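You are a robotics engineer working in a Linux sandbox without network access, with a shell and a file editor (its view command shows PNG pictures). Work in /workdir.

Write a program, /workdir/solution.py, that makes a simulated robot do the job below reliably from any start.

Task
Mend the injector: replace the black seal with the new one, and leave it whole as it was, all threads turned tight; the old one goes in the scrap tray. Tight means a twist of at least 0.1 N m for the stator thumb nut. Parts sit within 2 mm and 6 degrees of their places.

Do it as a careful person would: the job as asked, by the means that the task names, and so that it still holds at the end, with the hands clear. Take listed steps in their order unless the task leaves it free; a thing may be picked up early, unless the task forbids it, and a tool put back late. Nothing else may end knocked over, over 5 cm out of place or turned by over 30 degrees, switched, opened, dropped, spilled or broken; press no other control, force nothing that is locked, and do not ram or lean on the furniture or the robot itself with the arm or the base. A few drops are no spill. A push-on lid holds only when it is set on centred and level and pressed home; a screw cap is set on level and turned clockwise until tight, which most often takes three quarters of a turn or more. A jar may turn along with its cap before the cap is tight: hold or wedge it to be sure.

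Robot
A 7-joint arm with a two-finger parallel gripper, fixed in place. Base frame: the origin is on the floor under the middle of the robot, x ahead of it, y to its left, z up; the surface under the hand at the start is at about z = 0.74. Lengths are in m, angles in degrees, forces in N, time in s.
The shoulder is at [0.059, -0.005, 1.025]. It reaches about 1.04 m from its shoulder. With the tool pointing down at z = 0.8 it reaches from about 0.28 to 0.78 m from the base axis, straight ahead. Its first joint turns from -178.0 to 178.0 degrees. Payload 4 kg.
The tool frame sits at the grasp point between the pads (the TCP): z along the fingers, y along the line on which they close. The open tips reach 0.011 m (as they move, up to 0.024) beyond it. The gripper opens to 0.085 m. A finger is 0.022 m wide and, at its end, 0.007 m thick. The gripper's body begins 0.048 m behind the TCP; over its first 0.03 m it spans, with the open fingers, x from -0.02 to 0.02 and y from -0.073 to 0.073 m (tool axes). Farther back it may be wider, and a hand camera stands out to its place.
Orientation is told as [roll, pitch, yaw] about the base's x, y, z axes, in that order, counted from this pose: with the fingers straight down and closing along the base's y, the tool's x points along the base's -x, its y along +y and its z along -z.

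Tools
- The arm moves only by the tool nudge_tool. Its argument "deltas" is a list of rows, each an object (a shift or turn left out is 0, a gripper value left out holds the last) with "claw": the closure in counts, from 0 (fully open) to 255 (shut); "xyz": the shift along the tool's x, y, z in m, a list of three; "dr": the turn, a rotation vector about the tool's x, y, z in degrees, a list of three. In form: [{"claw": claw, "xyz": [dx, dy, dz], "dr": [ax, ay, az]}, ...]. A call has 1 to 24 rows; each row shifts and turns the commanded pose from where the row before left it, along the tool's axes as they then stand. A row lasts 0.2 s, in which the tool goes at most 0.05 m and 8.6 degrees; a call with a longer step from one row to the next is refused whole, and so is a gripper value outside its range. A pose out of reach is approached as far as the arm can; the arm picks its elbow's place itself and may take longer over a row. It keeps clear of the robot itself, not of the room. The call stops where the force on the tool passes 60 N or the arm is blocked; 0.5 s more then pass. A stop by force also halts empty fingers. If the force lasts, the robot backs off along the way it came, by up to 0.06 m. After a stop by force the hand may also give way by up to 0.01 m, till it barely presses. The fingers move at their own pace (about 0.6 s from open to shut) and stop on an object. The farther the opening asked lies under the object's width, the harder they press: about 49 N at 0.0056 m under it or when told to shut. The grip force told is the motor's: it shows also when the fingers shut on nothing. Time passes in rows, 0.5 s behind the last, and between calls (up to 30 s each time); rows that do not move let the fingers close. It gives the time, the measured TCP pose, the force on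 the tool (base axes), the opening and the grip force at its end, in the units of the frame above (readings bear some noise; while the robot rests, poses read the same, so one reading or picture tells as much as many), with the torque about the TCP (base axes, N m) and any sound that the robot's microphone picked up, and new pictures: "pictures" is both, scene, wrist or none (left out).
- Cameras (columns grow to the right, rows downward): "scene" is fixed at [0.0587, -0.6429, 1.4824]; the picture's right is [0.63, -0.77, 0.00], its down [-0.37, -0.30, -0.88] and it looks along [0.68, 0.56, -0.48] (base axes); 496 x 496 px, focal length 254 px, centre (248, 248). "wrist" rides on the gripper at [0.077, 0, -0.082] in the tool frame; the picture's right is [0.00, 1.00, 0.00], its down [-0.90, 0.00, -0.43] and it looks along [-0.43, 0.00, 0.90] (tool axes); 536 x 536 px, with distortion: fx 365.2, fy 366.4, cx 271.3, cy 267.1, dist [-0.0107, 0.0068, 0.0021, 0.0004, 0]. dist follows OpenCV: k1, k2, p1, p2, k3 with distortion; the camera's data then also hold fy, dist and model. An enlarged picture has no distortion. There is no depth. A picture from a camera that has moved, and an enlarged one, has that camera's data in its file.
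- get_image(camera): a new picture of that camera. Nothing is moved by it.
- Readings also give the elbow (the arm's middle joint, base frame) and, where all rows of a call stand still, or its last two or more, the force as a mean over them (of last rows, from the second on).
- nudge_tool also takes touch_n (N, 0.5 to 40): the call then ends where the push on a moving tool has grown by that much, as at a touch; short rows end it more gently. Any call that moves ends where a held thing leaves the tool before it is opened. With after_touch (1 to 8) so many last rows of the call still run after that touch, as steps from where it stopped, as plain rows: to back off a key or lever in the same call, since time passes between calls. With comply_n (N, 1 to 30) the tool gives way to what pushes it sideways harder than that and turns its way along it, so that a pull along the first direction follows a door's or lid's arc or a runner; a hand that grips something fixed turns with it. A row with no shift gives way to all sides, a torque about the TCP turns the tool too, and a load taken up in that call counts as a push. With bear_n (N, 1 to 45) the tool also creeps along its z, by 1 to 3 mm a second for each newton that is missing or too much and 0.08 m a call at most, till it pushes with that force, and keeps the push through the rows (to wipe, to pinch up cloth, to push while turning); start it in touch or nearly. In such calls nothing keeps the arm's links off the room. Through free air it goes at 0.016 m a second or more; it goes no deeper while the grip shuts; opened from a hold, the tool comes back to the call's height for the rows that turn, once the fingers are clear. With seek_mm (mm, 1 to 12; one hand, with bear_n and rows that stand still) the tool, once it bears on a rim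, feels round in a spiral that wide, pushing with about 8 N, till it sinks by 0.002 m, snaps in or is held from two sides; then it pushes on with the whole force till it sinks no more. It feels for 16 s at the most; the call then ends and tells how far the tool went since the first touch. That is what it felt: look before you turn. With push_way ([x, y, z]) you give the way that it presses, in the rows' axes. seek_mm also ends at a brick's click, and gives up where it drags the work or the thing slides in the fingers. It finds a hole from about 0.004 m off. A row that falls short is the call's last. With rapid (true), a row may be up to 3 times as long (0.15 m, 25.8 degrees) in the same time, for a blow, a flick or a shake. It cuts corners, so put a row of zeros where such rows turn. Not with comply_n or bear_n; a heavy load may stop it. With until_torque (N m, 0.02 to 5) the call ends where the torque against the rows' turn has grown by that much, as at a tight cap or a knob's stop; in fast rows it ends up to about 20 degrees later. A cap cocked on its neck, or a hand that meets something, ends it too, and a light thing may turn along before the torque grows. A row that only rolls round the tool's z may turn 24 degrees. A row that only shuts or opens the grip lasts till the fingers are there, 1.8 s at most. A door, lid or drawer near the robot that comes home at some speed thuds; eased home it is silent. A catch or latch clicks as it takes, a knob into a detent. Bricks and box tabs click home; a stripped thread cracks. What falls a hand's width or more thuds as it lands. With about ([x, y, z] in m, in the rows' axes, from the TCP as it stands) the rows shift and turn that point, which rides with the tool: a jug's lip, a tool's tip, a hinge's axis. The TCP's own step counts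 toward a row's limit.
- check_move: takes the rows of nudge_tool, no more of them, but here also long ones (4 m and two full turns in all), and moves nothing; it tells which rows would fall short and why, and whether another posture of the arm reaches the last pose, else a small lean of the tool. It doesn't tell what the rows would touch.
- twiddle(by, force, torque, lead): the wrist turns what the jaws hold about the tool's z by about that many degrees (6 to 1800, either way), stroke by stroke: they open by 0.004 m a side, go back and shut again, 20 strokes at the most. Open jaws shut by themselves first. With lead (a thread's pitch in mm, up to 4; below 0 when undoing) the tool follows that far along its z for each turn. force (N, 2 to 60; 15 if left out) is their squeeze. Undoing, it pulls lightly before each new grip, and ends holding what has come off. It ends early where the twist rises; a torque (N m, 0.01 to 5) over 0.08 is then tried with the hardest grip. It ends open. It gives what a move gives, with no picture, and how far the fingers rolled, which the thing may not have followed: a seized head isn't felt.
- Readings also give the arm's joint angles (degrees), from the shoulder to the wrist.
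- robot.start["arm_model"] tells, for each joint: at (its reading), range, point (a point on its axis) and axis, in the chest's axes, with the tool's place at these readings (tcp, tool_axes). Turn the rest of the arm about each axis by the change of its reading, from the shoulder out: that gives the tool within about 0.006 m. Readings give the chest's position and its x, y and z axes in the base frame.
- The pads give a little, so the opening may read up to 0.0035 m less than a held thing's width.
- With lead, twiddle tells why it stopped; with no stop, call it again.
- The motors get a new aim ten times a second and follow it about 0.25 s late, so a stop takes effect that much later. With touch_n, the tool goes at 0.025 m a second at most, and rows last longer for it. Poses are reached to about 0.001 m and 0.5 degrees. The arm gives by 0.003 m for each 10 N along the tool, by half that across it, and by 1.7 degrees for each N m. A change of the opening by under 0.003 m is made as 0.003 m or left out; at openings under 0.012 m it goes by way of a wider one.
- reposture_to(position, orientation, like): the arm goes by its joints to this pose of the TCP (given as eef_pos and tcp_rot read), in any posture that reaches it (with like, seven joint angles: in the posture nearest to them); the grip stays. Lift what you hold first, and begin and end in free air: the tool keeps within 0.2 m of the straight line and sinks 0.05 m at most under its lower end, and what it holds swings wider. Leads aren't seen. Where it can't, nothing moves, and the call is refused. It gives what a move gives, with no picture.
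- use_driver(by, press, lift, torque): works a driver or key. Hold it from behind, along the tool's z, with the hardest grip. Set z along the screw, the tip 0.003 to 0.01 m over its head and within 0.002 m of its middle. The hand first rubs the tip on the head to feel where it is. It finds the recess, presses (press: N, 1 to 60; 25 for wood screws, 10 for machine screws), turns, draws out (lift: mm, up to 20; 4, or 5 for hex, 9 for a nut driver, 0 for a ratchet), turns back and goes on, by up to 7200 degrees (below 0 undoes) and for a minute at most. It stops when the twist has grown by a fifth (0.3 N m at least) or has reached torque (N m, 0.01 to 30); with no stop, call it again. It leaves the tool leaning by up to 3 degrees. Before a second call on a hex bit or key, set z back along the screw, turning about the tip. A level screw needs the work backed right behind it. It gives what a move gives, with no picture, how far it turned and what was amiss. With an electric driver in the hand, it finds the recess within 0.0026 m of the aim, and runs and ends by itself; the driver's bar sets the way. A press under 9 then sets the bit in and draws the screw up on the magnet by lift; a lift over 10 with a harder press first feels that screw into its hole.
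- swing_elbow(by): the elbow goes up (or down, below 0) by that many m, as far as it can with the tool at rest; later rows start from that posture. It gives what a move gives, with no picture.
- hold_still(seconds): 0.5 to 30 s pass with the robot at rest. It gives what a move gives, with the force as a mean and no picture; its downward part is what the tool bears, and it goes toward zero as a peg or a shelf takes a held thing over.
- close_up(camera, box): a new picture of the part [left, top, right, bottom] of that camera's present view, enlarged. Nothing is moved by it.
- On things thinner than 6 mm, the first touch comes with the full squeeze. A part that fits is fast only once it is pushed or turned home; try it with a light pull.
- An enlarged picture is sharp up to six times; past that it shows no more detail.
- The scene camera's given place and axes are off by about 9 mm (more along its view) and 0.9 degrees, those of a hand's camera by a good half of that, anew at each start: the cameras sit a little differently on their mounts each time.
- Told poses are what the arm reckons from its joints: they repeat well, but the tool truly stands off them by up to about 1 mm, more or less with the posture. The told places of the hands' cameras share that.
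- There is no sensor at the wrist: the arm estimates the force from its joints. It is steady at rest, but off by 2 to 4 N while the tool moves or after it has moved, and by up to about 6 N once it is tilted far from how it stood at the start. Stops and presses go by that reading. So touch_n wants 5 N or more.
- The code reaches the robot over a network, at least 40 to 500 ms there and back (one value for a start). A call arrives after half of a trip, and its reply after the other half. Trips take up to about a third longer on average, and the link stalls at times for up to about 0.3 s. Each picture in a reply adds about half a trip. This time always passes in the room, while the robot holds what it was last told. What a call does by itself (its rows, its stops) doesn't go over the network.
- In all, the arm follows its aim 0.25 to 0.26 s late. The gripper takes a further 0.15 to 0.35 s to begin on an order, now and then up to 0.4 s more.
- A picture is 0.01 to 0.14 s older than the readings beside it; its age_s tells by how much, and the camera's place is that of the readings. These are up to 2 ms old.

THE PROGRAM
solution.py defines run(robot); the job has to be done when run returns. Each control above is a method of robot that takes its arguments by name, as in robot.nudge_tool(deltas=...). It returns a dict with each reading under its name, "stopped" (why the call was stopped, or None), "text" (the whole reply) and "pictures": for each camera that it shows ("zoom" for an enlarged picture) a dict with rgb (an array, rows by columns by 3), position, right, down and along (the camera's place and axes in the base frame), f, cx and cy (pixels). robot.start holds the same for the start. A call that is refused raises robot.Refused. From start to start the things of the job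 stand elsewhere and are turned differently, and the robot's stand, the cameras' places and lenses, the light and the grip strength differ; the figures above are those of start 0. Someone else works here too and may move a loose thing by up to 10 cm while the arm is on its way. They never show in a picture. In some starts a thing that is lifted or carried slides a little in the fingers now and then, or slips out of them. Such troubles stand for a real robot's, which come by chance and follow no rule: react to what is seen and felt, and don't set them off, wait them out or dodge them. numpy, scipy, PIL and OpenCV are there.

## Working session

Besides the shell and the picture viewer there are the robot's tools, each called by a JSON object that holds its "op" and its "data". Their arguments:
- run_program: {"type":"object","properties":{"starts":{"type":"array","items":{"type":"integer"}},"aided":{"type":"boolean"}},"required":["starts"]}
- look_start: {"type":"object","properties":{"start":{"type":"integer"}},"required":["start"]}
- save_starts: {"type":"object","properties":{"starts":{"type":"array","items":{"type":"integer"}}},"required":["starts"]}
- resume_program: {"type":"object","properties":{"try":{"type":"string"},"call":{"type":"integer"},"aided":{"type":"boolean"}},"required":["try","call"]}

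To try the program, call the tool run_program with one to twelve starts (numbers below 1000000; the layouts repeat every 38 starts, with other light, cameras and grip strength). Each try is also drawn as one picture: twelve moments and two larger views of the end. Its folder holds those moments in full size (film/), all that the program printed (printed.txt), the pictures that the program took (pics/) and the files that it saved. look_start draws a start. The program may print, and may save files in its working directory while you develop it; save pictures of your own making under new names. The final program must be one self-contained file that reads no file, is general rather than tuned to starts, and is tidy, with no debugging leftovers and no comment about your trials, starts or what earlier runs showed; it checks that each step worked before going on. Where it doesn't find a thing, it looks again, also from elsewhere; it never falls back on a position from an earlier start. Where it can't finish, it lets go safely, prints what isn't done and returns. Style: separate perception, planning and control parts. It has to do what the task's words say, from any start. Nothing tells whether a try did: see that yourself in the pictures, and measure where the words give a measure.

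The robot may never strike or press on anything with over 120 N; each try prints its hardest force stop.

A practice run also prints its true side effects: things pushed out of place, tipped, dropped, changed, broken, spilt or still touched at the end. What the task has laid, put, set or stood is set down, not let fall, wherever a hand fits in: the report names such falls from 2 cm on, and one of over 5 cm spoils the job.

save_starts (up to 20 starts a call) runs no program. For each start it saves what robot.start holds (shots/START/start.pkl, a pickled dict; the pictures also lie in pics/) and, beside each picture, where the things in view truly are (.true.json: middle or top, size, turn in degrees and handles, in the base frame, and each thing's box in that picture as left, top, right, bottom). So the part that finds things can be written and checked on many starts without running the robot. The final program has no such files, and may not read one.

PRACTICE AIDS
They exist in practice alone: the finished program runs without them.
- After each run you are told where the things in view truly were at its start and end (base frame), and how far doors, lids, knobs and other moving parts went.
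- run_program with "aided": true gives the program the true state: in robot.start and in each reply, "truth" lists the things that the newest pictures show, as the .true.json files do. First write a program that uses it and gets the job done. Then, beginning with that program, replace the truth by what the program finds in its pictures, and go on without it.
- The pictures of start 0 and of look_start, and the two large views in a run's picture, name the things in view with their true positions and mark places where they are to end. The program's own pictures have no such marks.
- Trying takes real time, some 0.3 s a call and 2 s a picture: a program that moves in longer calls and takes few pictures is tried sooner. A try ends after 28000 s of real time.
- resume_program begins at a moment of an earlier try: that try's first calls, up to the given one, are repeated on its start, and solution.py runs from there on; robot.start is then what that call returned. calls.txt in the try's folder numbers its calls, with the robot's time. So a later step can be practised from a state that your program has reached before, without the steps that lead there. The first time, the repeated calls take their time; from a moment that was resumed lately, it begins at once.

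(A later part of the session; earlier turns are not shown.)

```bash
cd /workdir && cat src/h_hands.py src/i_job.py src/z_dev.py
```

```text
# ======================================================================================
# Control: handling
# ======================================================================================

FINGER_ROOM = 14 * MM
NUT_GAP = 25 * MM
STROKE = 300.0
THREAD_LEAD = 0.9 * MM
THREAD_START = 5.8 * MM     # a nut's height over its seat where it meets the thread
TIGHT_TORQUE = 0.2
FEELERS = [np.zeros(3)] + [1.2 * MM * heading(angle) for angle in (0, 180, 60, 240, 120, 300)]


class Hands:
    """Takes parts off, sets them down and puts them on."""

    def __init__(self, arm, eyes, world):
        self.arm, self.eyes, self.world = arm, eyes, world

    def reach_for(self, item, pose, yaw, gap, height):
        """Brings the open fingers down around a part, by way of that height."""
        arm, target = self.arm, grip_pose(item, pose, yaw)
        over = within_reach(shifted(target, (item.part.height - item.part.tips + 4 * MM) * UP))
        arm.travel(over, height, gap)
        arm.settle(over, 0.5 * MM)
        if arm.move(target, 0.004, touch_n=9):
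            if arm.pose[2, 3] > target[2, 3] + 3 * MM:
                raise Trouble("the fingers met something on their way to the " + item.part.name)
            target = shifted(target, (arm.pose[2, 3] - target[2, 3] + 1 * MM) * UP)
        arm.settle(target, 0.5 * MM)

    def close_on(self, part):
        self.arm.grip(0.0)
        if not self.arm.holds(part):
            raise Trouble("the fingers missed the " + part.name)

    def draw_up(self, item, pose, distance):
        """Lifts the gripped part straight up from where it stands, unless it sticks."""
        arm, mounted = self.arm, item.mounted
        item.held = inverse(arm.pose) @ pose
        item.held[1, 3] = 0.0
        item.mounted, item.pose = False, pose
        start = arm.aim
        if arm.rise(distance, 0.004, touch_n=15):
            arm.move(start, 0.004, touch_n=15)
            item.mounted, item.held = mounted, None
            raise Trouble("the %s sticks" % item.part.name)
        arm.rise(max(0.0, safe_height(self.world) - arm.aim[2, 3]))
        if not arm.holds(item.part):
            raise Slipped("the %s slipped from the fingers" % item.part.name)
        self.eyes.see_held(item)

    def let_go(self, item):
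        self.arm.grip(item.part.width + FINGER_ROOM)
        item.held = None
        self.arm.rise(0.015, 0.005)

    def pick_up(self, item):
        """Takes a part that has just been found lying loose."""
        arm, gap = self.arm, item.part.width + FINGER_ROOM
        top = place(item.pose, item.part.height * UP)
        near = viewpoint(top, grip_yaw(self.world, item, item.pose), top[2] + 0.055, 0.02)
        arm.travel(near, safe_height(self.world), gap)
        if not self.eyes.see_loose(item, 6 * MM, 9):
            raise Trouble("the %s is not where it was" % item.part.name)
        self.reach_for(item, item.pose, grip_yaw(self.world, item, item.pose), gap, arm.aim[2, 3])
        self.close_on(item.part)
        self.draw_up(item, item.pose, 0.012)

    def lift_off(self, item):
        """Lifts a part off its pins or studs."""
        world, gap = self.world, item.part.width + FINGER_ROOM
        self.eyes.see_valve(grip_yaw(world, item, world.seat_of(item)), gap)
        seat = world.seat_of(item)
        self.reach_for(item, seat, grip_yaw(world, item, seat), gap, safe_height(world))
        self.close_on(item.part)
        self.draw_up(item, seat, item.entry + 4 * MM)

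    def set_down(self, item, point, yaw):
        """Stands the carried part on the ground at a point."""
        arm, foot = self.arm, item.part.foot
        for height in (0.03, 0.01):
            target = holding_pose(item.held, point - foot * UP, yaw)
            arm.travel(within_reach(shifted(target, height * UP)), arm.aim[2, 3])
            if height > 0.01:
                self.eyes.see_held(item)
        for force in (6, 12):
            touched = arm.lower(arm.aim[2, 3] - target[2, 3] + 0.012, force)
            if arm.pose[2, 3] < target[2, 3] + 5 * MM:
                break
        if not touched or arm.pose[2, 3] > target[2, 3] + 9 * MM:
            raise Trouble("the %s found no footing" % item.part.name)
        pose = arm.pose @ item.held
        item.pose, item.room = upright(at_height(origin(pose), point[2] - foot), yaw_of(pose)), 0.0
        self.let_go(item)

    def park(self, item):
        """Sets the carried part down on a free place of the bench."""
        # A nut is set down askew of how it will be taken, so that it meets its thread differently each time.
        twist = self.arm.twist if item.part.keyed else 45.0
        for _ in range(5):
            spot = parking_spot(self.world, item)
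            if self.eyes.ground_is(BARE, spot, 0.05, easy_yaw(spot) + twist):
                return self.set_down(item, spot, easy_yaw(spot) + twist)
        raise Trouble("no free place on the bench")

    def lay_in_tray(self, item):
        world = self.world
        if not self.eyes.ground_is(RED, origin(world.tray), 0.03, easy_yaw(origin(world.tray))):
            world.tray = self.eyes.find_slab(SCRAP_TRAY, world.tray)
            raise Trouble("the tray had to be found again")
        self.set_down(item, at_height(origin(world.tray), TRAY_FLOOR_Z), easy_yaw(origin(world.tray)))

    def fitting_pose(self, item):
        """The tool's pose that has the carried part on its seat."""
        seat = self.world.seat_of(item)
        if item.part.keyed:
            return seat @ inverse(item.held)
        return holding_pose(item.held, origin(seat) + THREAD_START * UP, easy_yaw(origin(seat)) + 0.55 * STROKE)

    def insert(self, item):
        """Lowers the carried part over its pins or studs; tells whether it went all the way."""
        arm, keyed = self.arm, item.part.keyed
        self.eyes.see_valve(tool_angles(self.fitting_pose(item))[2])
        over = item.entry + 3 * MM - (0.0 if keyed else THREAD_START)
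        for offset in FEELERS:
            arm.travel(within_reach(shifted(self.fitting_pose(item), (over + 3 * MM) * UP)), arm.aim[2, 3])
            if not self.eyes.see_held(item) or lean_of(item.held) > (12 if keyed else 4):
                return False
            target = shifted(self.fitting_pose(item), offset)
            arm.settle(within_reach(shifted(target, over * UP)), 0.25 * MM)
            for force in (9, 15) if keyed else (6,):
                arm.lower(arm.aim[2, 3] - target[2, 3] + 6 * MM, force)
                if arm.pose[2, 3] < target[2, 3] + (2.5 if keyed else 1.4) * MM:
                    return True
            arm.rise(target[2, 3] + over + 3 * MM - arm.aim[2, 3], 0.005)
        return False

    def press_home(self, item):
        """Pushes an inserted part onto its seat and lets go."""
        self.arm.lower(0.016, 20)
        item.pose = self.world.seat_of(item)
        self.let_go(item)

    def reach_for_nut(self, nut):
        seat = self.world.seat_of(nut)
        self.reach_for(nut, seat, easy_yaw(origin(seat)), NUT_GAP, safe_height(self.world))

    def regrip_nut(self, twist):
        """Opens the fingers, rolls the wrist to that twist and grips the nut again."""
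        self.arm.send([claw_row(NUT_GAP)] + self.arm.roll_rows(twist) + [claw_row(0.0)])
        if not self.arm.holds(NUT):
            raise Trouble("the fingers missed the thumb nut")

    def height_change(self, rows):
        before = self.arm.pose[2, 3]
        self.arm.send(rows)
        return self.arm.pose[2, 3] - before

    def unscrew(self, nut):
        """Undoes a nut, pulling lightly, until it follows the hand up and down; then lifts it."""
        arm, seat = self.arm, self.world.seat_of(nut)
        self.eyes.see_valve(easy_yaw(origin(seat)), NUT_GAP)
        self.reach_for_nut(nut)
        for _ in range(14):
            self.regrip_nut(-STROKE / 2)
            nut.undone += STROKE
            up = self.height_change([plunge_row(-4 * MM)] + arm.roll_rows(STROKE / 2))
            down = self.height_change([plunge_row(4 * MM - THREAD_LEAD * STROKE / 360)])
            if up - down > 4.3 * MM:
                pose = upright(origin(self.world.seat_of(nut)) + THREAD_START * UP, tool_angles(arm.pose)[2])
                return self.draw_up(nut, pose, 0.01)
        raise Trouble("the thumb nut does not come off")

    def start_thread(self, nut):
        """Turns an inserted nut by nearly a turn; tells whether the thread then holds it."""
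        arm, axis = self.arm, origin(nut.held)
        nut.mounted, held, nut.held = True, nut.held, None
        arm.send([plunge_row(3 * MM)])
        jammed = arm.send(arm.roll_rows(-0.55 * STROKE, axis), until_torque=0.3)
        if self.height_change([plunge_row(-7 * MM)]) > 2 * MM:
            nut.mounted, nut.held = False, held
            return False
        arm.send([plunge_row(4 * MM), claw_row(NUT_GAP)])
        nut.undone -= 0.0 if jammed else STROKE
        return True

    def screw_home(self, nut):
        """Runs down the nut that is between the fingers, and turns it tight."""
        arm, seat = self.arm, self.world.seat_of(nut)
        target = grip_pose(nut, seat, tool_angles(arm.aim)[2])
        arm.move(target, 0.004, touch_n=9)
        arm.settle(target, 0.5 * MM)
        while nut.undone > 1.5 * STROKE:
            self.regrip_nut(STROKE / 2)
            if arm.send(arm.roll_rows(-STROKE / 2), until_torque=0.3):
                break
            nut.undone -= STROKE
        arm.send([claw_row(NUT_GAP)] + arm.roll_rows(60))
        for _ in range(3):
            stopped = arm.twiddle(by=1080, torque=TIGHT_TORQUE, lead=THREAD_LEAD / MM)
            nut.undone -= arm.reading["fingers rolled"]
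            if stopped:
                break
        arm.rise(0.015, 0.005)
        if "rose to the torque" not in stopped:
            raise Trouble("the thumb nut does not get tight")
        return nut.undone < 2 * STROKE

    def recover(self):
        """Backs out after a step has failed, and notes a part that has left the fingers."""
        arm, item = self.arm, self.world.carried
        arm.rest()
        if item is not None and not arm.holds(item.part):
            pose = arm.pose @ item.held
            item.pose = upright(at_height(origin(pose), BENCH_Z - item.part.foot), yaw_of(pose))
            item.held, item.room = None, 0.0
        if self.world.carried is None and arm.reading["grasp_force"] > 2:
            arm.grip(arm.gap + 0.01)
        arm.rise(max(0.0, safe_height(self.world) - arm.aim[2, 3]), 0.01, touch_n=15)


# ======================================================================================
# The job
# ======================================================================================

ATTEMPTS = 5


class Job:
    """The steps of the repair. Each can be begun again from wherever it broke off."""

    def __init__(self, robot):
        self.robot, self.world, self.arm = robot, World(), Arm(robot)
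        self.eyes = Eyes(robot, self.arm, self.world)
        self.hands = Hands(self.arm, self.eyes, self.world)

    def steps(self):
        world = self.world
        outer = world.nuts + [world.head, world.ring]
        return ([("find the valve, the tray and the new seal", self.eyes.survey)]
                + [("take off the " + item.part.name, partial(self.take_off, item)) for item in outer]
                + [("lay the black seal in the scrap tray", partial(self.scrap, world.old_seal))]
                + [("put on the " + item.part.name, partial(self.put_on, item))
                   for item in (world.new_seal, world.ring, world.head)]
                + [("screw on a thumb nut", partial(self.screw_on, nut)) for nut in world.nuts]
                + [("try the first thumb nut again", partial(self.screw_on, world.nuts[0]))])

    def take(self, item):
        """Gets a part into the fingers, from its seat or from where it lies."""
        if item.held is None and not item.mounted:
            self.eyes.find(item)
        if item.mounted:
            (self.hands.lift_off if item.part.keyed else self.hands.unscrew)(item)
        elif item.held is None:
            self.hands.pick_up(item)

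    def take_off(self, item):
        self.take(item)
        self.hands.park(item)

    def scrap(self, item):
        self.take(item)
        self.hands.lay_in_tray(item)
        if not self.eyes.lies_in_tray(item):
            raise Trouble("the black seal is not in the tray")

    def start_over(self, item, reason):
        """Sets the carried part down, so that the next attempt takes it afresh."""
        self.hands.recover()
        if item.held is not None:
            self.hands.park(item)
        raise Trouble("the %s %s" % (item.part.name, reason))

    def put_on(self, item):
        self.take(item)
        if not self.hands.insert(item):
            self.start_over(item, "did not go on")
        self.hands.press_home(item)
        if not self.eyes.sits(item):
            raise Trouble("the %s does not sit right" % item.part.name)
        item.mounted = True

    def screw_on(self, nut):
        hands = self.hands
        if nut.mounted:
            self.eyes.see_valve(easy_yaw(origin(self.world.seat_of(nut))), NUT_GAP)
            hands.reach_for_nut(nut)
        else:
            self.take(nut)
            if not (hands.insert(nut) and hands.start_thread(nut)):
                self.start_over(nut, "did not catch its thread")
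        if not hands.screw_home(nut):
            nut.undone = max(0.0, nut.undone - STROKE)
            self.take(nut)
            self.start_over(nut, "jammed before it was home")
        nut.undone = 0.0

    def attempt(self, step):
        """Runs a step, backing out and beginning it again when it fails; tells whether it worked."""
        for count in range(ATTEMPTS):
            try:
                if count:
                    self.hands.recover()
                step()
                return True
            except (Trouble, self.robot.Refused) as trouble:
                print("Trouble:", trouble)
        return False

    def clear_hand(self):
        """Sets down whatever is carried, and draws the hand back from the work."""
        self.hands.recover()
        if self.world.carried is not None:
            self.hands.park(self.world.carried)
        yaw = easy_yaw(origin(self.arm.pose))
        self.arm.travel(tool_pose(at_height(SHOULDER - 0.45 * heading(yaw), 1.05), yaw), 1.0)

    def run(self):
        left = self.steps()
        while left and self.attempt(left[0][1]):
            left.pop(0)
        self.attempt(self.clear_hand)
        print("Not done: " + "; ".join(name for name, _ in left) if left else "The injector is mended.")


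def run(robot):
    Job(robot).run()


import builtins, inspect, json, pickle, time, traceback
np.set_printoptions(precision=2, suppress=True, linewidth=200)
TRUTH = []
LOG = open("log.txt", "w", buffering=1)
CALLS = open("trace.jsonl", "w", buffering=1)
NOTES = open("notes.pkl", "wb")
COUNT = {"calls": 0, "pics": 2, "t": 0, "t0": time.time()}
LIMIT, RESUME, LAST = 99, None, {}

def log(*a):
    a = [round(float(x), 2) if isinstance(x, (float, np.floating)) and abs(x) > 0.1 else round(float(x), 4) if isinstance(x, (float, np.floating)) else x for x in a]
    builtins.print("c%d p%d t%.0f r%.0f" % (COUNT["calls"], COUNT["pics"] - 1, COUNT["t"], time.time() - COUNT["t0"]), *a, file=LOG)

def print(*a):
    log("PRINT", *a); builtins.print(*[str(x)[:110] for x in a])

def _keep(name):
    inner = globals()[name]
    def call(*a, **k):
        LAST[name] = inner(*a, **k)
        return LAST[name]
    globals()[name] = call
_keep("search_edges"); _keep("fit_edges"); _keep("calibrate_camera")
_locate = locate
def locate(view, edges, guess, spread, *a, **k):
    pose = _locate(view, edges, guess, spread, *a, **k)
    fit, score = LAST["fit_edges"], LAST["search_edges"][1]
    by = [f.function for f in inspect.stack()[1:4]]
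    pickle.dump(dict(pic=COUNT["pics"] - 1, cam=view.pose, edges=[tuple(e) for e in edges], guess=guess, spread=spread, score=score, pose=fit.pose, ok=pose is not None, support=fit.support, by=by, truth=list(TRUTH)), NOTES); NOTES.flush()
    d = inverse(guess) @ fit.pose
    log("     ", by[0], by[1], "ok" if pose is not None else "NONE", score, fit.support, "d", origin(d) / MM, "yaw %.1f tilt %.1f" % (yaw_of(d), tilt_of(d)))
    return pose

def _watch(cls, name):
    inner = getattr(cls, name)
    def call(self, *a, **k):
        what = [x.part.name for x in a if isinstance(x, Item)]
        try:
            out = inner(self, *a, **k)
        except Exception as e:
            log("  ", name, what, "RAISED", repr(e)[:150]); raise
        extra = []
        for x in a:
            if isinstance(x, Item):
                if x.held is not None: extra += ["held", origin(x.held) / MM, "lean %.1f" % lean_of(x.held)]
                if name == "insert" and x.held is not None: extra += ["miss", (origin(self.arm.pose) - origin(self.fitting_pose(x))) / MM]
                if name in ("screw_home", "unscrew"): extra += ["undone", x.undone]
                if name in ("find", "set_down") and x.pose is not None: extra += [origin(x.pose) / MM]
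        if name in ("see_valve", "calibrate"): extra += [origin(self.world.stand) / MM, yaw_of(self.world.stand)]
        if name == "calibrate": extra += [origin(self.camera.correction) / MM, LAST["calibrate_camera"][2] / MM]
        if name == "find_slab": out_ = origin(out); extra += [a[0].name, out_ / MM]
        log("  ", name, *what, "" if out is None or name == "find_slab" else out / MM if name == "height_change" else out, *extra)
        return out
    setattr(cls, name, call)
for _n in "find_slab calibrate see_valve sits find see_held ground_is lies_in_tray".split(): _watch(Eyes, _n)
for _n in "pick_up lift_off set_down insert press_home height_change unscrew start_thread screw_home recover".split(): _watch(Hands, _n)

class Proxy:
    def __init__(self, robot):
        self._r = robot; self.start = robot.start; self.Refused = robot.Refused
    def __getattr__(self, name):
        def call(**kw):
            rep = getattr(self._r, name)(**kw)
            COUNT["calls"] += 1; COUNT["pics"] += len(rep.get("pictures") or {}); COUNT["t"] = rep.get("t", COUNT["t"])
            if rep.get("pictures") and "truth" in rep: TRUTH[:] = rep["truth"]
            rows = kw.pop("deltas", None)
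            rec = {k: v for k, v in rep.items() if k not in ("pictures", "text", "chest position", "chest axes", "elbow") and (k != "truth" or rep.get("pictures"))}
            rec.update(n=COUNT["calls"], call=name, kw=kw, rows=rows and [len(rows), rows[0]], pic=COUNT["pics"] - 1 if rep.get("pictures") else None,
                       by=[f.function for f in inspect.stack()[1:9] if f.function != "call"], real=round(time.time() - COUNT["t0"], 1))
            CALLS.write(json.dumps(rec, default=lambda o: np.asarray(o).tolist()) + "\n")
            return rep
        return call

def run(robot):
    proxy, first = Proxy(robot), 0
    if RESUME:
        st = pickle.load(open("/workdir/runs/%s/state%d.pkl" % RESUME, "rb")); first = RESUME[1]
        proxy.start = st["start"]
    job = Job(proxy)
    w, cam = job.world, job.eyes.camera
    if RESUME:
        for item, d in zip(w.items, st["items"]): vars(item).update(d)
        w.stand, w.tray, w.bench.classes = st["world"]
        cam.correction, cam.offsets, job.arm.aim, job.arm.reading = st["rest"]
    steps = list(enumerate(job.steps()))
    def logged(k, name, step):
        def go():
            if ("seen", k) not in LAST:
                LAST["seen", k] = 1
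                pickle.dump(dict(calls=COUNT["calls"], start={a: b for a, b in proxy.start.items()}, items=[{a: b for a, b in vars(i).items() if a != "part"} for i in w.items],
                                 world=(w.stand, w.tray, w.bench.classes), rest=(cam.correction, cam.offsets, job.arm.aim, job.arm.reading)), open("state%d.pkl" % k, "wb"))
            log("=== step", k, name)
            step()
        return name, go
    job.steps = lambda: [logged(k, *s) for k, s in steps[first:LIMIT]]
    try:
        job.run()
    except Exception:
        log(traceback.format_exc()); builtins.print(traceback.format_exc()[-300:])
```

```bash
cd /workdir && ls runs && cat runs/013_start60/log.txt | cut -c1-190 | head -150
```

```text
002_start1
005_start0
006_start0
007_start0
008_start1
008_start14
008_start36
008_start7
009_start1
009_start10
009_start37
010_start0
010_start1
010_start10
010_start22
010_start37
010_start5
011_start5
012_start5
013_start47
013_start48
013_start60
013_start63
c0 p1 t0 r1 === step 0 find the valve, the tray and the new seal
c3 p2 t11 r14    find_slab  scrap tray [520. 538. 740.]
c5 p3 t14 r20    find_slab  valve's plate [596. 386. 740.]
c7 p4 t18 r28       calibrate call ok 0.32 [1.   1.   1.   1.   0.83 0.82 1.   1.  ] d [  0.5    0.19 -10.48] yaw -0.2 tilt 0.3
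c9 p5 t24 r35       calibrate call ok 0.83 [1.   1.   1.   1.   0.8  0.88 1.   0.86] d [ 9.28 -3.1   2.43] yaw -0.1 tilt 0.3
c11 p6 t28 r40       calibrate call ok 0.85 [1.   1.   1.   1.   0.83 0.8  0.96 1.  ] d [-10.61  -1.52  -0.33] yaw 0.1 tilt 0.4
c13 p7 t32 r46       calibrate call ok 0.83 [1.   1.   1.   1.   0.87 0.87 1.   0.91] d [-3.05 10.46 -0.  ] yaw -0.1 tilt 0.2
c13 p7 t32 r46    calibrate  [600.89 385.46 802.55] -40.41 [  2.39  -2.54 -11.17] 0.29
c13 p7 t32 r46 === step 1 take off the thumb nut
c15 p8 t36 r51       locate_stand see_valve ok 0.86 [1.   1.   1.   1.   0.87 0.75 0.96 1.  ] d [-0.05 -0.01  0.  ] yaw 0.0 tilt 0.0
c15 p8 t36 r51    see_valve  [600.9  385.48 802.55] -40.33
c29 p8 t59 r94    height_change 0.9
c30 p8 t60 r98    height_change 0.0
c32 p8 t73 r135    height_change 0.8
c33 p8 t74 r139    height_change 0.0
c35 p8 t86 r173    height_change 0.7
c36 p8 t87 r178    height_change 0.0
c38 p8 t100 r209    height_change 0.8
c39 p8 t100 r212    height_change 0.0
c41 p8 t113 r237    height_change 0.6
c42 p8 t114 r239    height_change 0.0
c44 p8 t126 r267    height_change 0.8
c45 p8 t127 r269    height_change 0.0
c47 p8 t140 r298    height_change 0.8
c48 p8 t141 r300    height_change 0.0
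c50 p8 t153 r325    height_change 5.2
c51 p8 t154 r328    height_change -5.0
c54 p9 t157 r335       see_held call ok 0.63 [1.   0.36 1.  ] d [ 0.16 -0.09 -1.58] yaw -0.0 tilt 0.2
c54 p9 t157 r335    see_held thumb nut True held [-0.04 -0.09 30.64] lean 0.2
c54 p9 t157 r335    unscrew thumb nut  held [-0.04 -0.09 30.64] lean 0.2 undone 2400.0
c56 p10 t161 r344    ground_is True
c59 p11 t167 r355       see_held call NONE 0.27 [0.37 0.19 0.07] d [-2.88 -3.12 -0.29] yaw 0.0 tilt 5.3
c59 p11 t167 r355    see_held thumb nut False held [-0.04 -0.09 30.64] lean 0.2
c64 p11 t174 r366    set_down thumb nut  [474.88 302.93 740.  ]
c64 p11 t174 r366 === step 2 take off the thumb nut
c67 p12 t178 r372       locate_stand see_valve ok 0.81 [1.   1.   1.   1.   0.88 0.81 0.92 1.  ] d [-0.14 -0.15  0.  ] yaw 0.0 tilt 0.0
c67 p12 t178 r372    see_valve  [600.73 385.47 802.55] -40.27
c79 p12 t199 r414    height_change 0.7
c80 p12 t200 r418    height_change 0.0
c82 p12 t214 r454    height_change 0.6
c83 p12 t215 r458    height_change 0.0
c85 p12 t228 r489    height_change 1.1
c86 p12 t228 r493    height_change 0.0
c88 p12 t241 r524    height_change 0.9
c89 p12 t243 r529    height_change -0.1
c91 p12 t256 r555    height_change 0.7
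c92 p12 t256 r558    height_change 0.0
c94 p12 t269 r583    height_change 1.0
c95 p12 t270 r585    height_change 0.0
c97 p12 t283 r612    height_change 0.7
c98 p12 t284 r614    height_change 0.0
c100 p12 t297 r637    height_change 4.2
c101 p12 t298 r640    height_change -4.2
c104 p13 t300 r647       see_held call ok 0.62 [1.   0.37 0.88] d [ 0.09 -0.06 -1.39] yaw -0.0 tilt 0.2
c104 p13 t300 r647    see_held thumb nut True held [-0.39 -0.06 30.25] lean 0.3
c104 p13 t300 r647    unscrew thumb nut  held [-0.39 -0.06 30.25] lean 0.3 undone 2400.0
c106 p14 t304 r656    ground_is True
c109 p15 t310 r668       see_held call ok 0.58 [1.   0.51 1.  ] d [-0.57  0.11  1.  ] yaw -0.0 tilt 0.6
c109 p15 t310 r668    see_held thumb nut True held [ 0.18  0.06 29.25] lean 0.6
c114 p15 t317 r678    set_down thumb nut  [436.17 426.84 740.  ]
c114 p15 t317 r678 === step 3 take off the stator head
c117 p16 t321 r683       locate_stand see_valve ok 0.85 [1.   1.   1.   1.   0.97 0.99 0.87 1.  ] d [-0.26 -0.03  0.  ] yaw -0.2 tilt 0.0
c117 p16 t321 r683    see_valve  [600.5  385.55 802.55] -40.32
c132 p17 t340 r709       see_held call ok 0.67 [1.   1.   1.   1.   0.49 0.62 0.58 0.61 0.74] d [0.28 0.79 0.43] yaw 0.4 tilt 0.8
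c132 p17 t340 r709    see_held stator head True held [ 0.74  0.28 22.32] lean 1.0
c132 p17 t340 r709    lift_off stator head  held [ 0.74  0.28 22.32] lean 1.0
c134 p18 t343 r715    ground_is True
c137 p19 t350 r726       see_held call ok 0.71 [0.89 0.43 0.32 0.25 0.83 0.86 0.93 0.53 0.76] d [-0.23 -0.42 -0.73] yaw -1.4 tilt 0.7
c137 p19 t350 r726    see_held stator head True held [ 0.32  0.06 23.05] lean 0.3
c142 p19 t357 r737    set_down stator head  [631.98 229.23 743.  ]
c142 p19 t357 r737 === step 4 take off the stator ring
c145 p20 t361 r743       locate_stand see_valve ok 0.91 [1.   0.98 0.95 0.36] d [0.   0.29 0.  ] yaw 0.4 tilt 0.0
c145 p20 t361 r743    see_valve  [600.7  385.59 802.55] -40.35
c160 p21 t380 r770       see_held call ok 0.69 [0.85 0.9  0.54 0.78 0.97] d [ 0.16 -0.02 -0.77] yaw 0.9 tilt 0.2
c160 p21 t380 r770    see_held stator ring True held [-0.29  0.16 23.23] lean 0.1
c160 p21 t380 r770    lift_off stator ring  held [-0.29  0.16 23.23] lean 0.1
c162 p22 t384 r778    ground_is True
c165 p23 t390 r792       see_held call ok 0.66 [0.85 0.86 0.83 0.53 1.  ] d [-0.18 -0.27 -0.04] yaw -2.0 tilt 0.2
c165 p23 t390 r792    see_held stator ring True held [-0.57 -0.01 23.26] lean 0.3
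c170 p23 t398 r803    set_down stator ring  [368.62 338.54 740.  ]
c170 p23 t398 r803 === step 5 lay the black seal in the scrap tray
c173 p24 t403 r813       locate_stand see_valve ok 0.8 [0.79 0.71 0.93 0.22 0.97 0.82 0.67] d [-0.01  0.19  0.  ] yaw 0.1 tilt 0.0
c173 p24 t403 r813    see_valve  [600.73 385.7  802.55] -40.35
c182 p25 t416 r830       see_held call ok 0.78 [0.89 0.93 0.78 1.  ] d [-0.1   0.02 -0.27] yaw -0.1 tilt 0.1
c182 p25 t416 r830    see_held black seal True held [-0.02  0.1  22.22] lean 0.2
c182 p25 t416 r830    lift_off black seal  held [-0.02  0.1  22.22] lean 0.2
c184 p26 t420 r837    ground_is True
c187 p27 t427 r849       see_held call ok 0.75 [0.78 0.89 0.79 1.  ] d [ 0.02  0.16 -0.06] yaw 0.1 tilt 0.1
c187 p27 t427 r849    see_held black seal True held [-0.18  0.08 22.28] lean 0.1
c192 p27 t434 r859    set_down black seal  [521.7  537.99 744.  ]
c195 p28 t438 r864    lies_in_tray black seal True
c195 p28 t438 r864 === step 6 put on the new seal
c197 p29 t442 r869       see_loose find ok 0.89 [1.   1.   0.99 1.  ] d [10.11  2.81  1.94] yaw 0.6 tilt 0.0
c197 p29 t442 r869    find new seal  [364.91 628.45 756.94]
c200 p30 t448 r875       see_loose pick_up ok 0.9 [1. 1. 1. 1.] d [-0.24 -0.11 -0.95] yaw 0.2 tilt 0.0
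c216 p31 t466 r896       see_held call ok 0.8 [1.   1.   0.68 1.  ] d [-0.11  0.2  -0.59] yaw -0.1 tilt 0.1
c216 p31 t466 r896    see_held new seal True held [-0.15  0.11 21.89] lean 0.3
c216 p31 t466 r896    pick_up new seal  held [-0.15  0.11 21.89] lean 0.3
c218 p32 t470 r903       locate_stand see_valve ok 0.55 [0.7  0.78 0.52 0.76 0.24 0.97 0.83 0.59] d [ 0.21 -0.05  0.  ] yaw 0.0 tilt 0.0
c218 p32 t470 r903    see_valve  [600.8  385.51 802.55] -40.41
c221 p33 t474 r912       see_held call ok 0.63 [0.9  1.   0.61 0.76] d [-0.1  -0.09  0.14] yaw -0.1 tilt 0.1
c221 p33 t474 r912    see_held new seal True held [-0.05  0.22 21.75] lean 0.3
c229 p33 t483 r926    insert new seal True held [-0.05  0.22 21.75] lean 0.3 miss [-0.15 -0.06 -0.1 ]
c232 p33 t488 r934    press_home new seal 
c235 p34 t490 r937       sits call ok 0.86 [1. 1. 1.] d [0.69 0.25 0.03] yaw -0.3 tilt 0.1
c235 p34 t490 r937    sits new seal True
c235 p34 t490 r937 === step 7 put on the stator ring
c237 p35 t494 r942       see_loose find ok 0.92 [1.   0.76 1.   1.   0.  ] d [-0.13  0.3  -0.12] yaw 1.1 tilt 0.0
c237 p35 t494 r942    find stator ring  [368.65 338.87 739.88]
c240 p36 t500 r948       see_loose pick_up ok 0.94 [1.   0.86 0.5  1.   0.76] d [-0.14 -0.2  -0.02] yaw 0.7 tilt 0.0
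c249 p37 t512 r965       see_held call ok 0.63 [0.91 0.87 0.72 0.54 1.  ] d [ 0.13 -1.24 -0.05] yaw -1.7 tilt 0.3
c249 p37 t512 r965    see_held stator ring True held [-0.44  0.13 22.58] lean 0.5
c249 p37 t512 r965    pick_up stator ring  held [-0.44  0.13 22.58] lean 0.5
c251 p38 t515 r972       locate_stand see_valve ok 0.83 [0.32 0.36 0.33 0.49 0.89 0.91 1.  ] d [0.13 0.01 0.  ] yaw 0.1 tilt 0.0
c251 p38 t515 r972    see_valve  [600.96 385.35 802.55] -40.32
c254 p39 t519 r979       see_held call ok 0.72 [0.89 0.86 0.71 0.52 0.95] d [0.   0.24 0.1 ] yaw -0.0 tilt 0.3
c254 p39 t519 r979    see_held stator ring True held [-0.2   0.14 22.48] lean 0.2
c262 p39 t529 r996    insert stator ring True held [-0.2   0.14 22.48] lean 0.2 miss [ 0.13  0.08 -0.53]
c265 p39 t534 r1003    press_home stator ring 
c268 p40 t536 r1007       sits call ok 0.87 [0.93 0.96] d [ 0.22  0.49 -0.33] yaw -6.0 tilt 0.3
c268 p40 t536 r1007    sits stator ring True
c268 p40 t536 r1007 === step 8 put on the stator head
c270 p41 t538 r1012       see_loose find ok 0.89 [1.   1.   1.   1.   1.   0.95 1.   1.   0.  ] d [-0.33 -0.33  0.  ] yaw 1.0 tilt 0.0
c270 p41 t538 r1012    find stator head  [631.52 229.31 743.  ]
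c273 p42 t544 r1018       see_loose pick_up ok 0.83 [0.54 0.57 1.   1.   0.53 0.98 0.5  1.   0.99] d [ 0.15 -0.17 -0.31] yaw 0.7 tilt 0.0
c283 p43 t558 r1035       see_held call ok 0.73 [0.29 0.25 0.93 0.43 0.85 0.88 0.56 0.89 1.  ] d [ 0.16  0.05 -0.01] yaw 0.1 tilt 0.5
c283 p43 t558 r1035    see_held stator head True held [ 0.18  0.16 23.02] lean 0.3
c283 p43 t558 r1035    pick_up stator head  held [ 0.18  0.16 23.02] lean 0.3
c285 p44 t560 r1040       locate_stand see_valve ok 0.85 [0.95 0.99 0.34 0.31] d [0.31 0.52 0.  ] yaw 1.0 tilt 0.0
c285 p44 t560 r1040    see_valve  [601.53 385.54 802.55] -39.27
c288 p45 t564 r1047       see_held call ok 0.68 [0.89 0.5  0.29 0.29 0.62 0.88 0.69 0.65 0.93] d [-0.11  0.15  0.04] yaw -2.0 tilt 0.1
c288 p45 t564 r1047    see_held stator head True held [ 0.32  0.04 22.98] lean 0.5
c296 p45 t574 r1065    insert stator head True held [ 0.32  0.04 22.98] lean 0.5 miss [-0.34 -0.19 -0.52]
c299 p45 t578 r1074    press_home stator head 
c302 p46 t581 r1078       sits call ok 0.84 [1.   1.   1.   1.   0.85 1.  ] d [-0.3  -0.19 -0.07] yaw 0.8 tilt 0.8
c302 p46 t581 r1078    sits stator head True
c302 p46 t581 r1078 === step 9 screw on a thumb nut
c304 p47 t583 r1082       see_loose find ok 0.78 [1.   0.52 0.29] d [ 1.25  0.07 -0.74] yaw -0.0 tilt 0.0
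c304 p47 t583 r1082    find thumb nut  [474.76 301.68 739.26]
c307 p48 t588 r1088       see_loose pick_up ok 0.75 [1.   0.27 0.75] d [-0.37  0.38  1.17] yaw -0.0 tilt 0.0
c322 p49 t605 r1110       see_held call ok 0.5 [0.92 0.42 1.  ] d [-0.72  0.73  1.68] yaw 0.0 tilt 0.8
c322 p49 t605 r1110    see_held thumb nut True held [ 0.91  0.01 27.29] lean 0.7
c322 p49 t605 r1110    pick_up thumb nut  held [ 0.91  0.01 27.29] lean 0.7
c324 p50 t611 r1121       locate_stand see_valve ok 0.74 [1.   1.   1.   1.   0.73 0.89 0.09 0.39] d [-0.41 -0.17  0.  ] yaw 0.8 tilt 0.0
c324 p50 t611 r1121    see_valve  [601.1  385.67 802.55] -38.47
c327 p51 t614 r1129       see_held call ok 0.62 [1.   0.39 0.96] d [ 0.8  -0.82 -1.48] yaw 0.0 tilt 0.8
c327 p51 t614 r1129    see_held thumb nut True held [-0.25 -0.01 28.76] lean 0.3
c332 p51 t620 r1138    insert thumb nut True held [-0.25 -0.01 28.76] lean 0.3 miss [ 0.19  0.49 -1.3 ]
c336 p51 t632 r1168    height_change 0.0
c337 p51 t633 r1171    start_thread thumb nut True
```

```bash
cd /workdir && cat dev/common.py && cat dev/pm.py && cat dev/tr.py && cat dev/inhand.py && cat dev/moves.py && ls dev
```

```text
import sys,glob,json,pickle,os
src=''.join(open(f).read() for f in sorted(glob.glob('/workdir/src/[a-y]_*.py')))
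exec(compile(src,'src','exec'))
np.set_printoptions(precision=3,suppress=True,linewidth=200)
def load(f):
    p=json.load(open(f[:-4]+'.json')); p={k:(np.array(v) if isinstance(v,list) else v) for k,v in p.items()}
    p['rgb']=cv2.imread(f)[...,::-1]; return p
def draw(view,edges,pose,im=None,col=(255,0,0),k=1):
    im=cv2.resize(view.rgb.astype(np.uint8),None,fx=k,fy=k) if im is None else im
    pts,_,_=edge_points(view,edges,pose)
    for u in view.project(place(pose,pts)):
        cv2.circle(im,tuple(np.round(((u+0.5)*k-0.5)*16).astype(int).tolist()),14,col,-1,cv2.LINE_AA,4)
    return im
def mont(ims,cols,out='/workdir/dev/a.png',size=400,labels=None):
    ims=[cv2.resize(np.clip(i,0,255).astype(np.uint8),(size,size),interpolation=cv2.INTER_AREA) for i in ims]
    if labels:
        for i,l in zip(ims,labels): cv2.putText(i,str(l),(3,14),0,0.45,(255,255,0),1)
    while len(ims)%cols: ims.append(np.zeros_like(ims[0]))
    cv2.imwrite(out,np.vstack([np.hstack(ims[i:i+cols]) for i in range(0,len(ims),cols)])[...,::-1])
def true0(s):
    th={}
    for c in ('scene','wrist'):
        for t in json.load(open(f'/workdir/shots/{s%38}/pics/000_{c}.true.json'))['things']: th[t['name']]=t
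    return th
def v(*a): return np.array(a,float)*MM
def radii(view,edges,pose,reach=0.6*MM):
    """per edge: least-squares offset of radius and centre (mm) in its own plane"""
    pts,out,own=edge_points(view,edges,pose); dark=np.array([e.dark for e in edges])[own]
    found,n,w=trace_edges(view,pose,pts,out,dark,reach); res=[]
    for k,e in enumerate(edges):
        m=(own==k)&(w>0.5)
        if m.sum()<8: res.append([np.nan]*4); continue
        f=lambda x:((view.project(place(pose,pts[m]+out[m]*x[0]*MM+v(x[1],x[2],0)))-found[m])*n[m]).sum(1)
        r=least_squares(f,[0,0,0],loss='cauchy',f_scale=0.4); res.append([e.radius/MM+r.x[0],e.middle[0]/MM+r.x[1],e.middle[1]/MM+r.x[2],np.median(abs(r.fun))])
    return np.array(res)
def note(*a): pass
def notes(run):
    out=[]; f=open(f'/workdir/runs/{run}/notes.pkl','rb')
    while True:
        try: out.append(pickle.load(f))
        except EOFError: return out
def pics(run): return sorted(glob.glob(f'/workdir/runs/{run}/pics/*.png'))
def view_of(run,n):
    vw=View(load(pics(run)[n['pic']])); vw.pose=n['cam']; return vw
def trace(run): return [json.loads(l) for l in open(f'/workdir/runs/{run}/trace.jsonl')]
import sys
exec(open('/workdir/dev/common.py').read())
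run=sys.argv[1]; cols=int(sys.argv[2]); size=int(sys.argv[3])
fs=sorted(glob.glob(f'/workdir/runs/{run}/pics/*.png'))
idx=[int(a) for a in sys.argv[4:]]
mont([cv2.imread(fs[i])[...,::-1] for i in idx],cols,size=size,labels=idx)
import sys,json
run=sys.argv[1]; a,b=int(sys.argv[2]),int(sys.argv[3])
for l in open(f'/workdir/runs/{run}/trace.jsonl'):
    r=json.loads(l)
    if not a<=r['n']<=b: continue
    if 'eef_pos' not in r: print(r['n'],r['call'],'pic',r['pic'],r['by'][1:3]); continue
    row=r['rows']
    rs='' if not row else str(row[0])+'x'+str({k:([round(x*(1000 if k=='xyz' else 1),1) for x in v] if isinstance(v,list) else v) for k,v in row[1].items()}).replace("'","").replace(' ','')
    print(r['n'],'t%.0f'%r['t'],r['by'][1] if len(sys.argv)<5 else r['by'][1:4],rs,r['kw'] or '',[round(x*1000,1) for x in r['eef_pos']],r['tcp_rot'],'F',r['contact_force'],'g',r['finger_gap'],r['grasp_force'],'j7',r['joint angles'][6],(r['stopped'] or '')[:70],r.get('sound') or r.get('heard') or '')
exec(open('/workdir/dev/common.py').read())
# true pose of the held thing in the tool frame at each picture
for run in sys.argv[1:]:
    print('##',run); out=[]; lastname=None
    for r in trace(run):
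        if 'eef_pos' in r:
            tool=tool_pose(r['eef_pos'],r['tcp_rot'][2],r['tcp_rot'][1],r['tcp_rot'][0]); force=r['grasp_force']
            if force<5: lastname=None
        for t in r.get('truth',[]):
            if 'centre' not in t or force<5 or 'stand' in t['name']: continue
            l=place(inverse(tool),t['centre'])/MM
            if np.hypot(*l[:2])<9 and 0<l[2]<24:
                out.append(('\n'+t['name'][-9:] if t['name']!=lastname else '')+' p%d(%.1f %.1f %.1f y%.0f t%d)'%(r['pic'],*l,wrap(t['yaw']-tool_angles(tool)[2],180),t['tilt'])); lastname=t['name']
    print(''.join(out))
exec(open('/workdir/dev/common.py').read())
# list the truth of each thing whenever it changes
for run in sys.argv[2:]:
    last={}; print('##',run); eef=None
    for r in trace(run):
        if 'eef_pos' in r: eef=r['eef_pos']; gap=r['finger_gap']
        for t in r.get('truth',[]):
            if not any(w in t['name'] for w in sys.argv[1].split(',')) or 'centre' not in t: continue
            c=np.array(t['centre'])
            if t['name'] not in last or np.linalg.norm(c-last[t['name']])>0.003:
                print(r['n'],'p',r['pic'],t['name'],c,t['yaw'],t['tilt'],'INHAND' if eef and apart(c,eef)<0.01 and abs(c[2]-eef[2])<0.035 else '')
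            last[t['name']]=c
a.png
b.png
base1.py
cal0.py
common.py
inhand.py
lib0.py
mont.py
moves.py
ms0.png
ms1.png
ms2.png
ms3.png
mw0.png
mw1.png
mw2.png
mw3.png
pm.py
reach.py
survey.py
survey.txt
t1.py
t2.py
t3.py
t4.py
t5.py
t6.py
t7.py
tr.py
```

```bash
cd /workdir && tail -n +150 runs/013_start60/log.txt | cut -c1-170; python3 dev/inhand.py 013_start60 013_start63 013_start47 013_start48 | cut -c1-260
```

```text
c337 p51 t633 r1171    start_thread thumb nut True
c356 p51 t732 r1370    screw_home thumb nut True undone 230.0
c356 p51 t732 r1370 === step 10 screw on a thumb nut
c359 p52 t735 r1374       see_loose find ok 0.78 [1.   0.54 0.04] d [ 1.26 -0.63 -0.61] yaw 0.0 tilt 0.0
c359 p52 t735 r1374    find thumb nut  [435.63 425.54 739.39]
c362 p53 t741 r1381       see_loose pick_up ok 0.75 [1.   0.23 0.75] d [-0.25  0.47  1.31] yaw 0.0 tilt 0.0
c369 p54 t751 r1397       see_held call ok 0.49 [0.93 0.35 1.  ] d [-0.29  0.44  0.39] yaw 0.0 tilt 0.4
c369 p54 t751 r1397    see_held thumb nut True held [ 0.13  0.11 30.42] lean 0.5
c369 p54 t751 r1397    pick_up thumb nut  held [ 0.13  0.11 30.42] lean 0.5
c371 p55 t757 r1410       locate_stand see_valve ok 0.79 [1.   1.   1.   1.   0.83 0.78 0.15 0.43] d [ 0.13 -0.16  0.  ] yaw -0.2 tilt 0.0
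c371 p55 t757 r1410    see_valve  [601.1  385.46 802.55] -38.65
c374 p56 t761 r1419       see_held call ok 0.66 [1.   0.5  0.98] d [ 0.03 -0.23 -0.55] yaw 0.0 tilt 0.4
c374 p56 t761 r1419    see_held thumb nut True held [-0.07 -0.04 30.96] lean 0.2
c382 p56 t769 r1432    insert thumb nut True held [-0.07 -0.04 30.96] lean 0.2 miss [-0.68 -0.35 -1.41]
c386 p56 t780 r1469    height_change 0.0
c387 p56 t782 r1471    start_thread thumb nut True
c403 p56 t885 r1711    screw_home thumb nut True undone 230.0
c403 p56 t885 r1711 === step 11 try the first thumb nut again
c406 p57 t888 r1715       locate_stand see_valve ok 0.81 [1.   1.   1.   1.   0.88 0.74 0.29 0.19] d [-0.02 -0.05  0.  ] yaw 0.2 tilt 0.0
c406 p57 t888 r1715    see_valve  [601.06 385.44 802.55] -38.5
c413 p57 t909 r1747    screw_home thumb nut True undone -1.0
c415 p57 t912 r1750    recover 
c417 p57 t916 r1753 PRINT The injector is mended.
## 013_start60

thumb nut p9(-0.1 -0.1 20.5 y9 t0) p10(-1.3 -0.1 1.0 y22 t0) p11(-0.8 -0.3 0.3 y22 t0)
thumb nut p13(-0.8 -0.4 20.3 y10 t0) p14(-0.5 -0.4 20.5 y10 t0) p15(-1.2 0.3 19.9 y10 t0)
ator head p17(0.9 0.2 15.6 y-90 t0) p18(0.7 -0.6 15.7 y-90 t0) p19(0.0 0.2 15.5 y-90 t1)
ator ring p21(0.3 0.1 14.2 y-89 t0) p22(-0.1 -0.2 14.6 y-90 t0) p23(-0.2 0.6 14.5 y-90 t0)
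lack seal p25(-0.1 -0.5 18.4 y1 t0) p26(-0.1 0.3 18.4 y1 t0) p27(0.4 0.5 17.2 y-0 t0)
new seal p31(0.1 -0.3 17.0 y0 t0) p32(-0.1 0.3 18.6 y0 t0) p33(0.2 -0.3 17.8 y0 t0)
ator ring p37(0.4 0.1 13.0 y89 t0) p38(-0.1 0.7 13.5 y90 t0) p39(0.1 -0.2 13.4 y90 t0)
ator head p43(0.5 0.2 15.0 y89 t0) p44(0.2 0.6 15.9 y89 t0) p45(0.5 0.6 15.5 y89 t0)
thumb nut p49(0.0 -0.1 18.2 y67 t0) p50(-0.5 -0.6 17.7 y68 t3) p51(-0.8 0.3 18.8 y68 t1)
thumb nut p54(-0.4 0.7 20.5 y55 t0) p55(-0.1 -0.5 21.0 y55 t4) p56(-0.6 0.2 20.7 y55 t0)
## 013_start63

thumb nut p9(0.9 0.2 19.2 y68 t0) p10(0.5 -0.0 19.9 y68 t1) p11(0.4 -0.2 19.7 y68 t0)
thumb nut p13(0.8 0.2 20.3 y72 t1) p14(0.8 0.0 20.3 y71 t1)
ator head p19(0.2 -0.4 16.7 y-89 t0) p20(0.0 -0.4 15.9 y-89 t0) p21(-0.1 0.6 15.2 y-89 t1)
ator ring p23(0.1 -0.3 13.6 y89 t0) p24(0.1 -0.4 14.3 y89 t0) p25(0.2 0.2 13.9 y89 t0)
lack seal p27(0.5 0.1 16.9 y1 t0) p28(0.4 0.1 16.7 y-0 t0) p29(-0.2 0.3 16.9 y-0 t0)
new seal p33(0.1 0.0 16.5 y0 t2) p34(0.3 0.1 16.9 y0 t2) p35(0.2 0.2 16.2 y1 t0)
ator ring p39(-0.1 -0.1 13.4 y-89 t0) p40(-0.5 -0.2 12.7 y-89 t0) p41(-0.4 0.2 13.0 y-89 t0)
ator head p45(0.2 0.9 14.6 y-89 t0) p46(-0.4 -0.0 15.1 y-90 t0) p47(0.5 0.2 14.8 y-89 t0)
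thumb nut p51(-0.7 0.4 20.6 y-67 t1) p52(-0.2 -0.1 20.1 y-68 t9) p53(-0.6 -0.2 20.4 y-68 t0)
## 013_start47

thumb nut p10(-0.7 0.5 16.7 y86 t0) p11(-1.7 -0.4 15.3 y86 t0) p12(-2.0 -0.4 15.9 y86 t1)
thumb nut p14(0.7 0.2 18.9 y-5 t1) p15(-0.1 -1.0 18.8 y-5 t1)
thumb nut p18(-1.2 -0.5 20.5 y22 t0)
ator head p22(-0.6 0.2 16.7 y90 t0) p23(-1.3 -0.5 16.4 y-89 t0) p24(-0.8 -0.3 16.4 y-89 t0)
ator ring p26(-0.8 -0.2 15.3 y-90 t0) p27(-1.5 0.2 14.5 y-90 t0) p28(-2.0 -0.2 14.3 y-90 t0)
lack seal p30(0.8 -1.2 17.6 y0 t0) p31(-0.1 -0.3 17.7 y1 t0) p32(-0.3 -0.1 17.8 y1 t0)
new seal p36(0.4 0.2 16.7 y0 t1) p37(0.7 -0.9 17.2 y0 t1) p38(0.5 -1.1 16.8 y1 t0)
ator ring p42(-1.6 0.2 14.0 y89 t0) p43(-1.5 -0.4 14.9 y89 t0) p44(-1.3 -0.0 14.9 y89 t0)
ator head p48(-0.3 -0.3 16.3 y-90 t0) p49(-0.5 0.4 15.1 y89 t0) p50(-0.6 -0.1 15.6 y90 t0)
thumb nut p54(-0.6 0.2 21.5 y-49 t0) p56(0.7 0.0 19.9 y-49 t0)
thumb nut p64(-0.9 -0.0 21.9 y70 t0) p65(0.8 0.3 21.7 y71 t0) p66(-0.1 0.6 21.7 y70 t0)
## 013_start48

thumb nut p9(-0.8 -0.0 19.4 y24 t0) p10(-0.2 0.0 20.5 y25 t0) p11(-1.1 -0.8 19.9 y24 t0)
thumb nut p13(-0.2 0.2 19.2 y24 t0) p14(-0.4 -0.4 20.3 y24 t0) p15(-0.3 0.0 19.8 y24 t0)
ator head p17(0.5 0.2 15.1 y-90 t0) p18(0.4 -0.0 14.5 y-90 t0) p19(0.3 0.1 15.3 y-90 t1)
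ator ring p21(0.3 0.7 14.5 y90 t0) p22(-0.1 -0.3 14.4 y-89 t0) p23(0.3 -0.8 14.3 y-89 t0)
lack seal p25(-0.0 -0.1 16.5 y-0 t0) p26(0.7 -1.0 15.9 y0 t1) p27(0.1 -0.5 16.7 y0 t0)
new seal p31(-0.6 -0.4 17.3 y-0 t2) p32(-0.2 -0.4 17.3 y-0 t6) p33(-0.6 0.0 16.6 y-0 t0)
ator ring p44(-1.7 -0.3 14.6 y90 t0) p45(-1.2 -0.4 14.3 y90 t0) p46(-1.2 -0.7 14.3 y90 t0)
ator head p50(-0.1 -0.4 14.6 y90 t0) p51(1.0 -0.4 14.6 y-90 t0) p52(0.4 -0.3 14.4 y89 t0)
thumb nut p58(-0.9 -0.0 18.5 y70 t0) p59(-0.6 0.8 18.1 y70 t0) p60(-0.5 -0.3 18.3 y70 t0)
thumb nut p63(0.1 0.2 20.9 y69 t0) p64(0.0 0.2 20.3 y68 t0) p65(-0.3 0.5 20.3 y68 t0)
```

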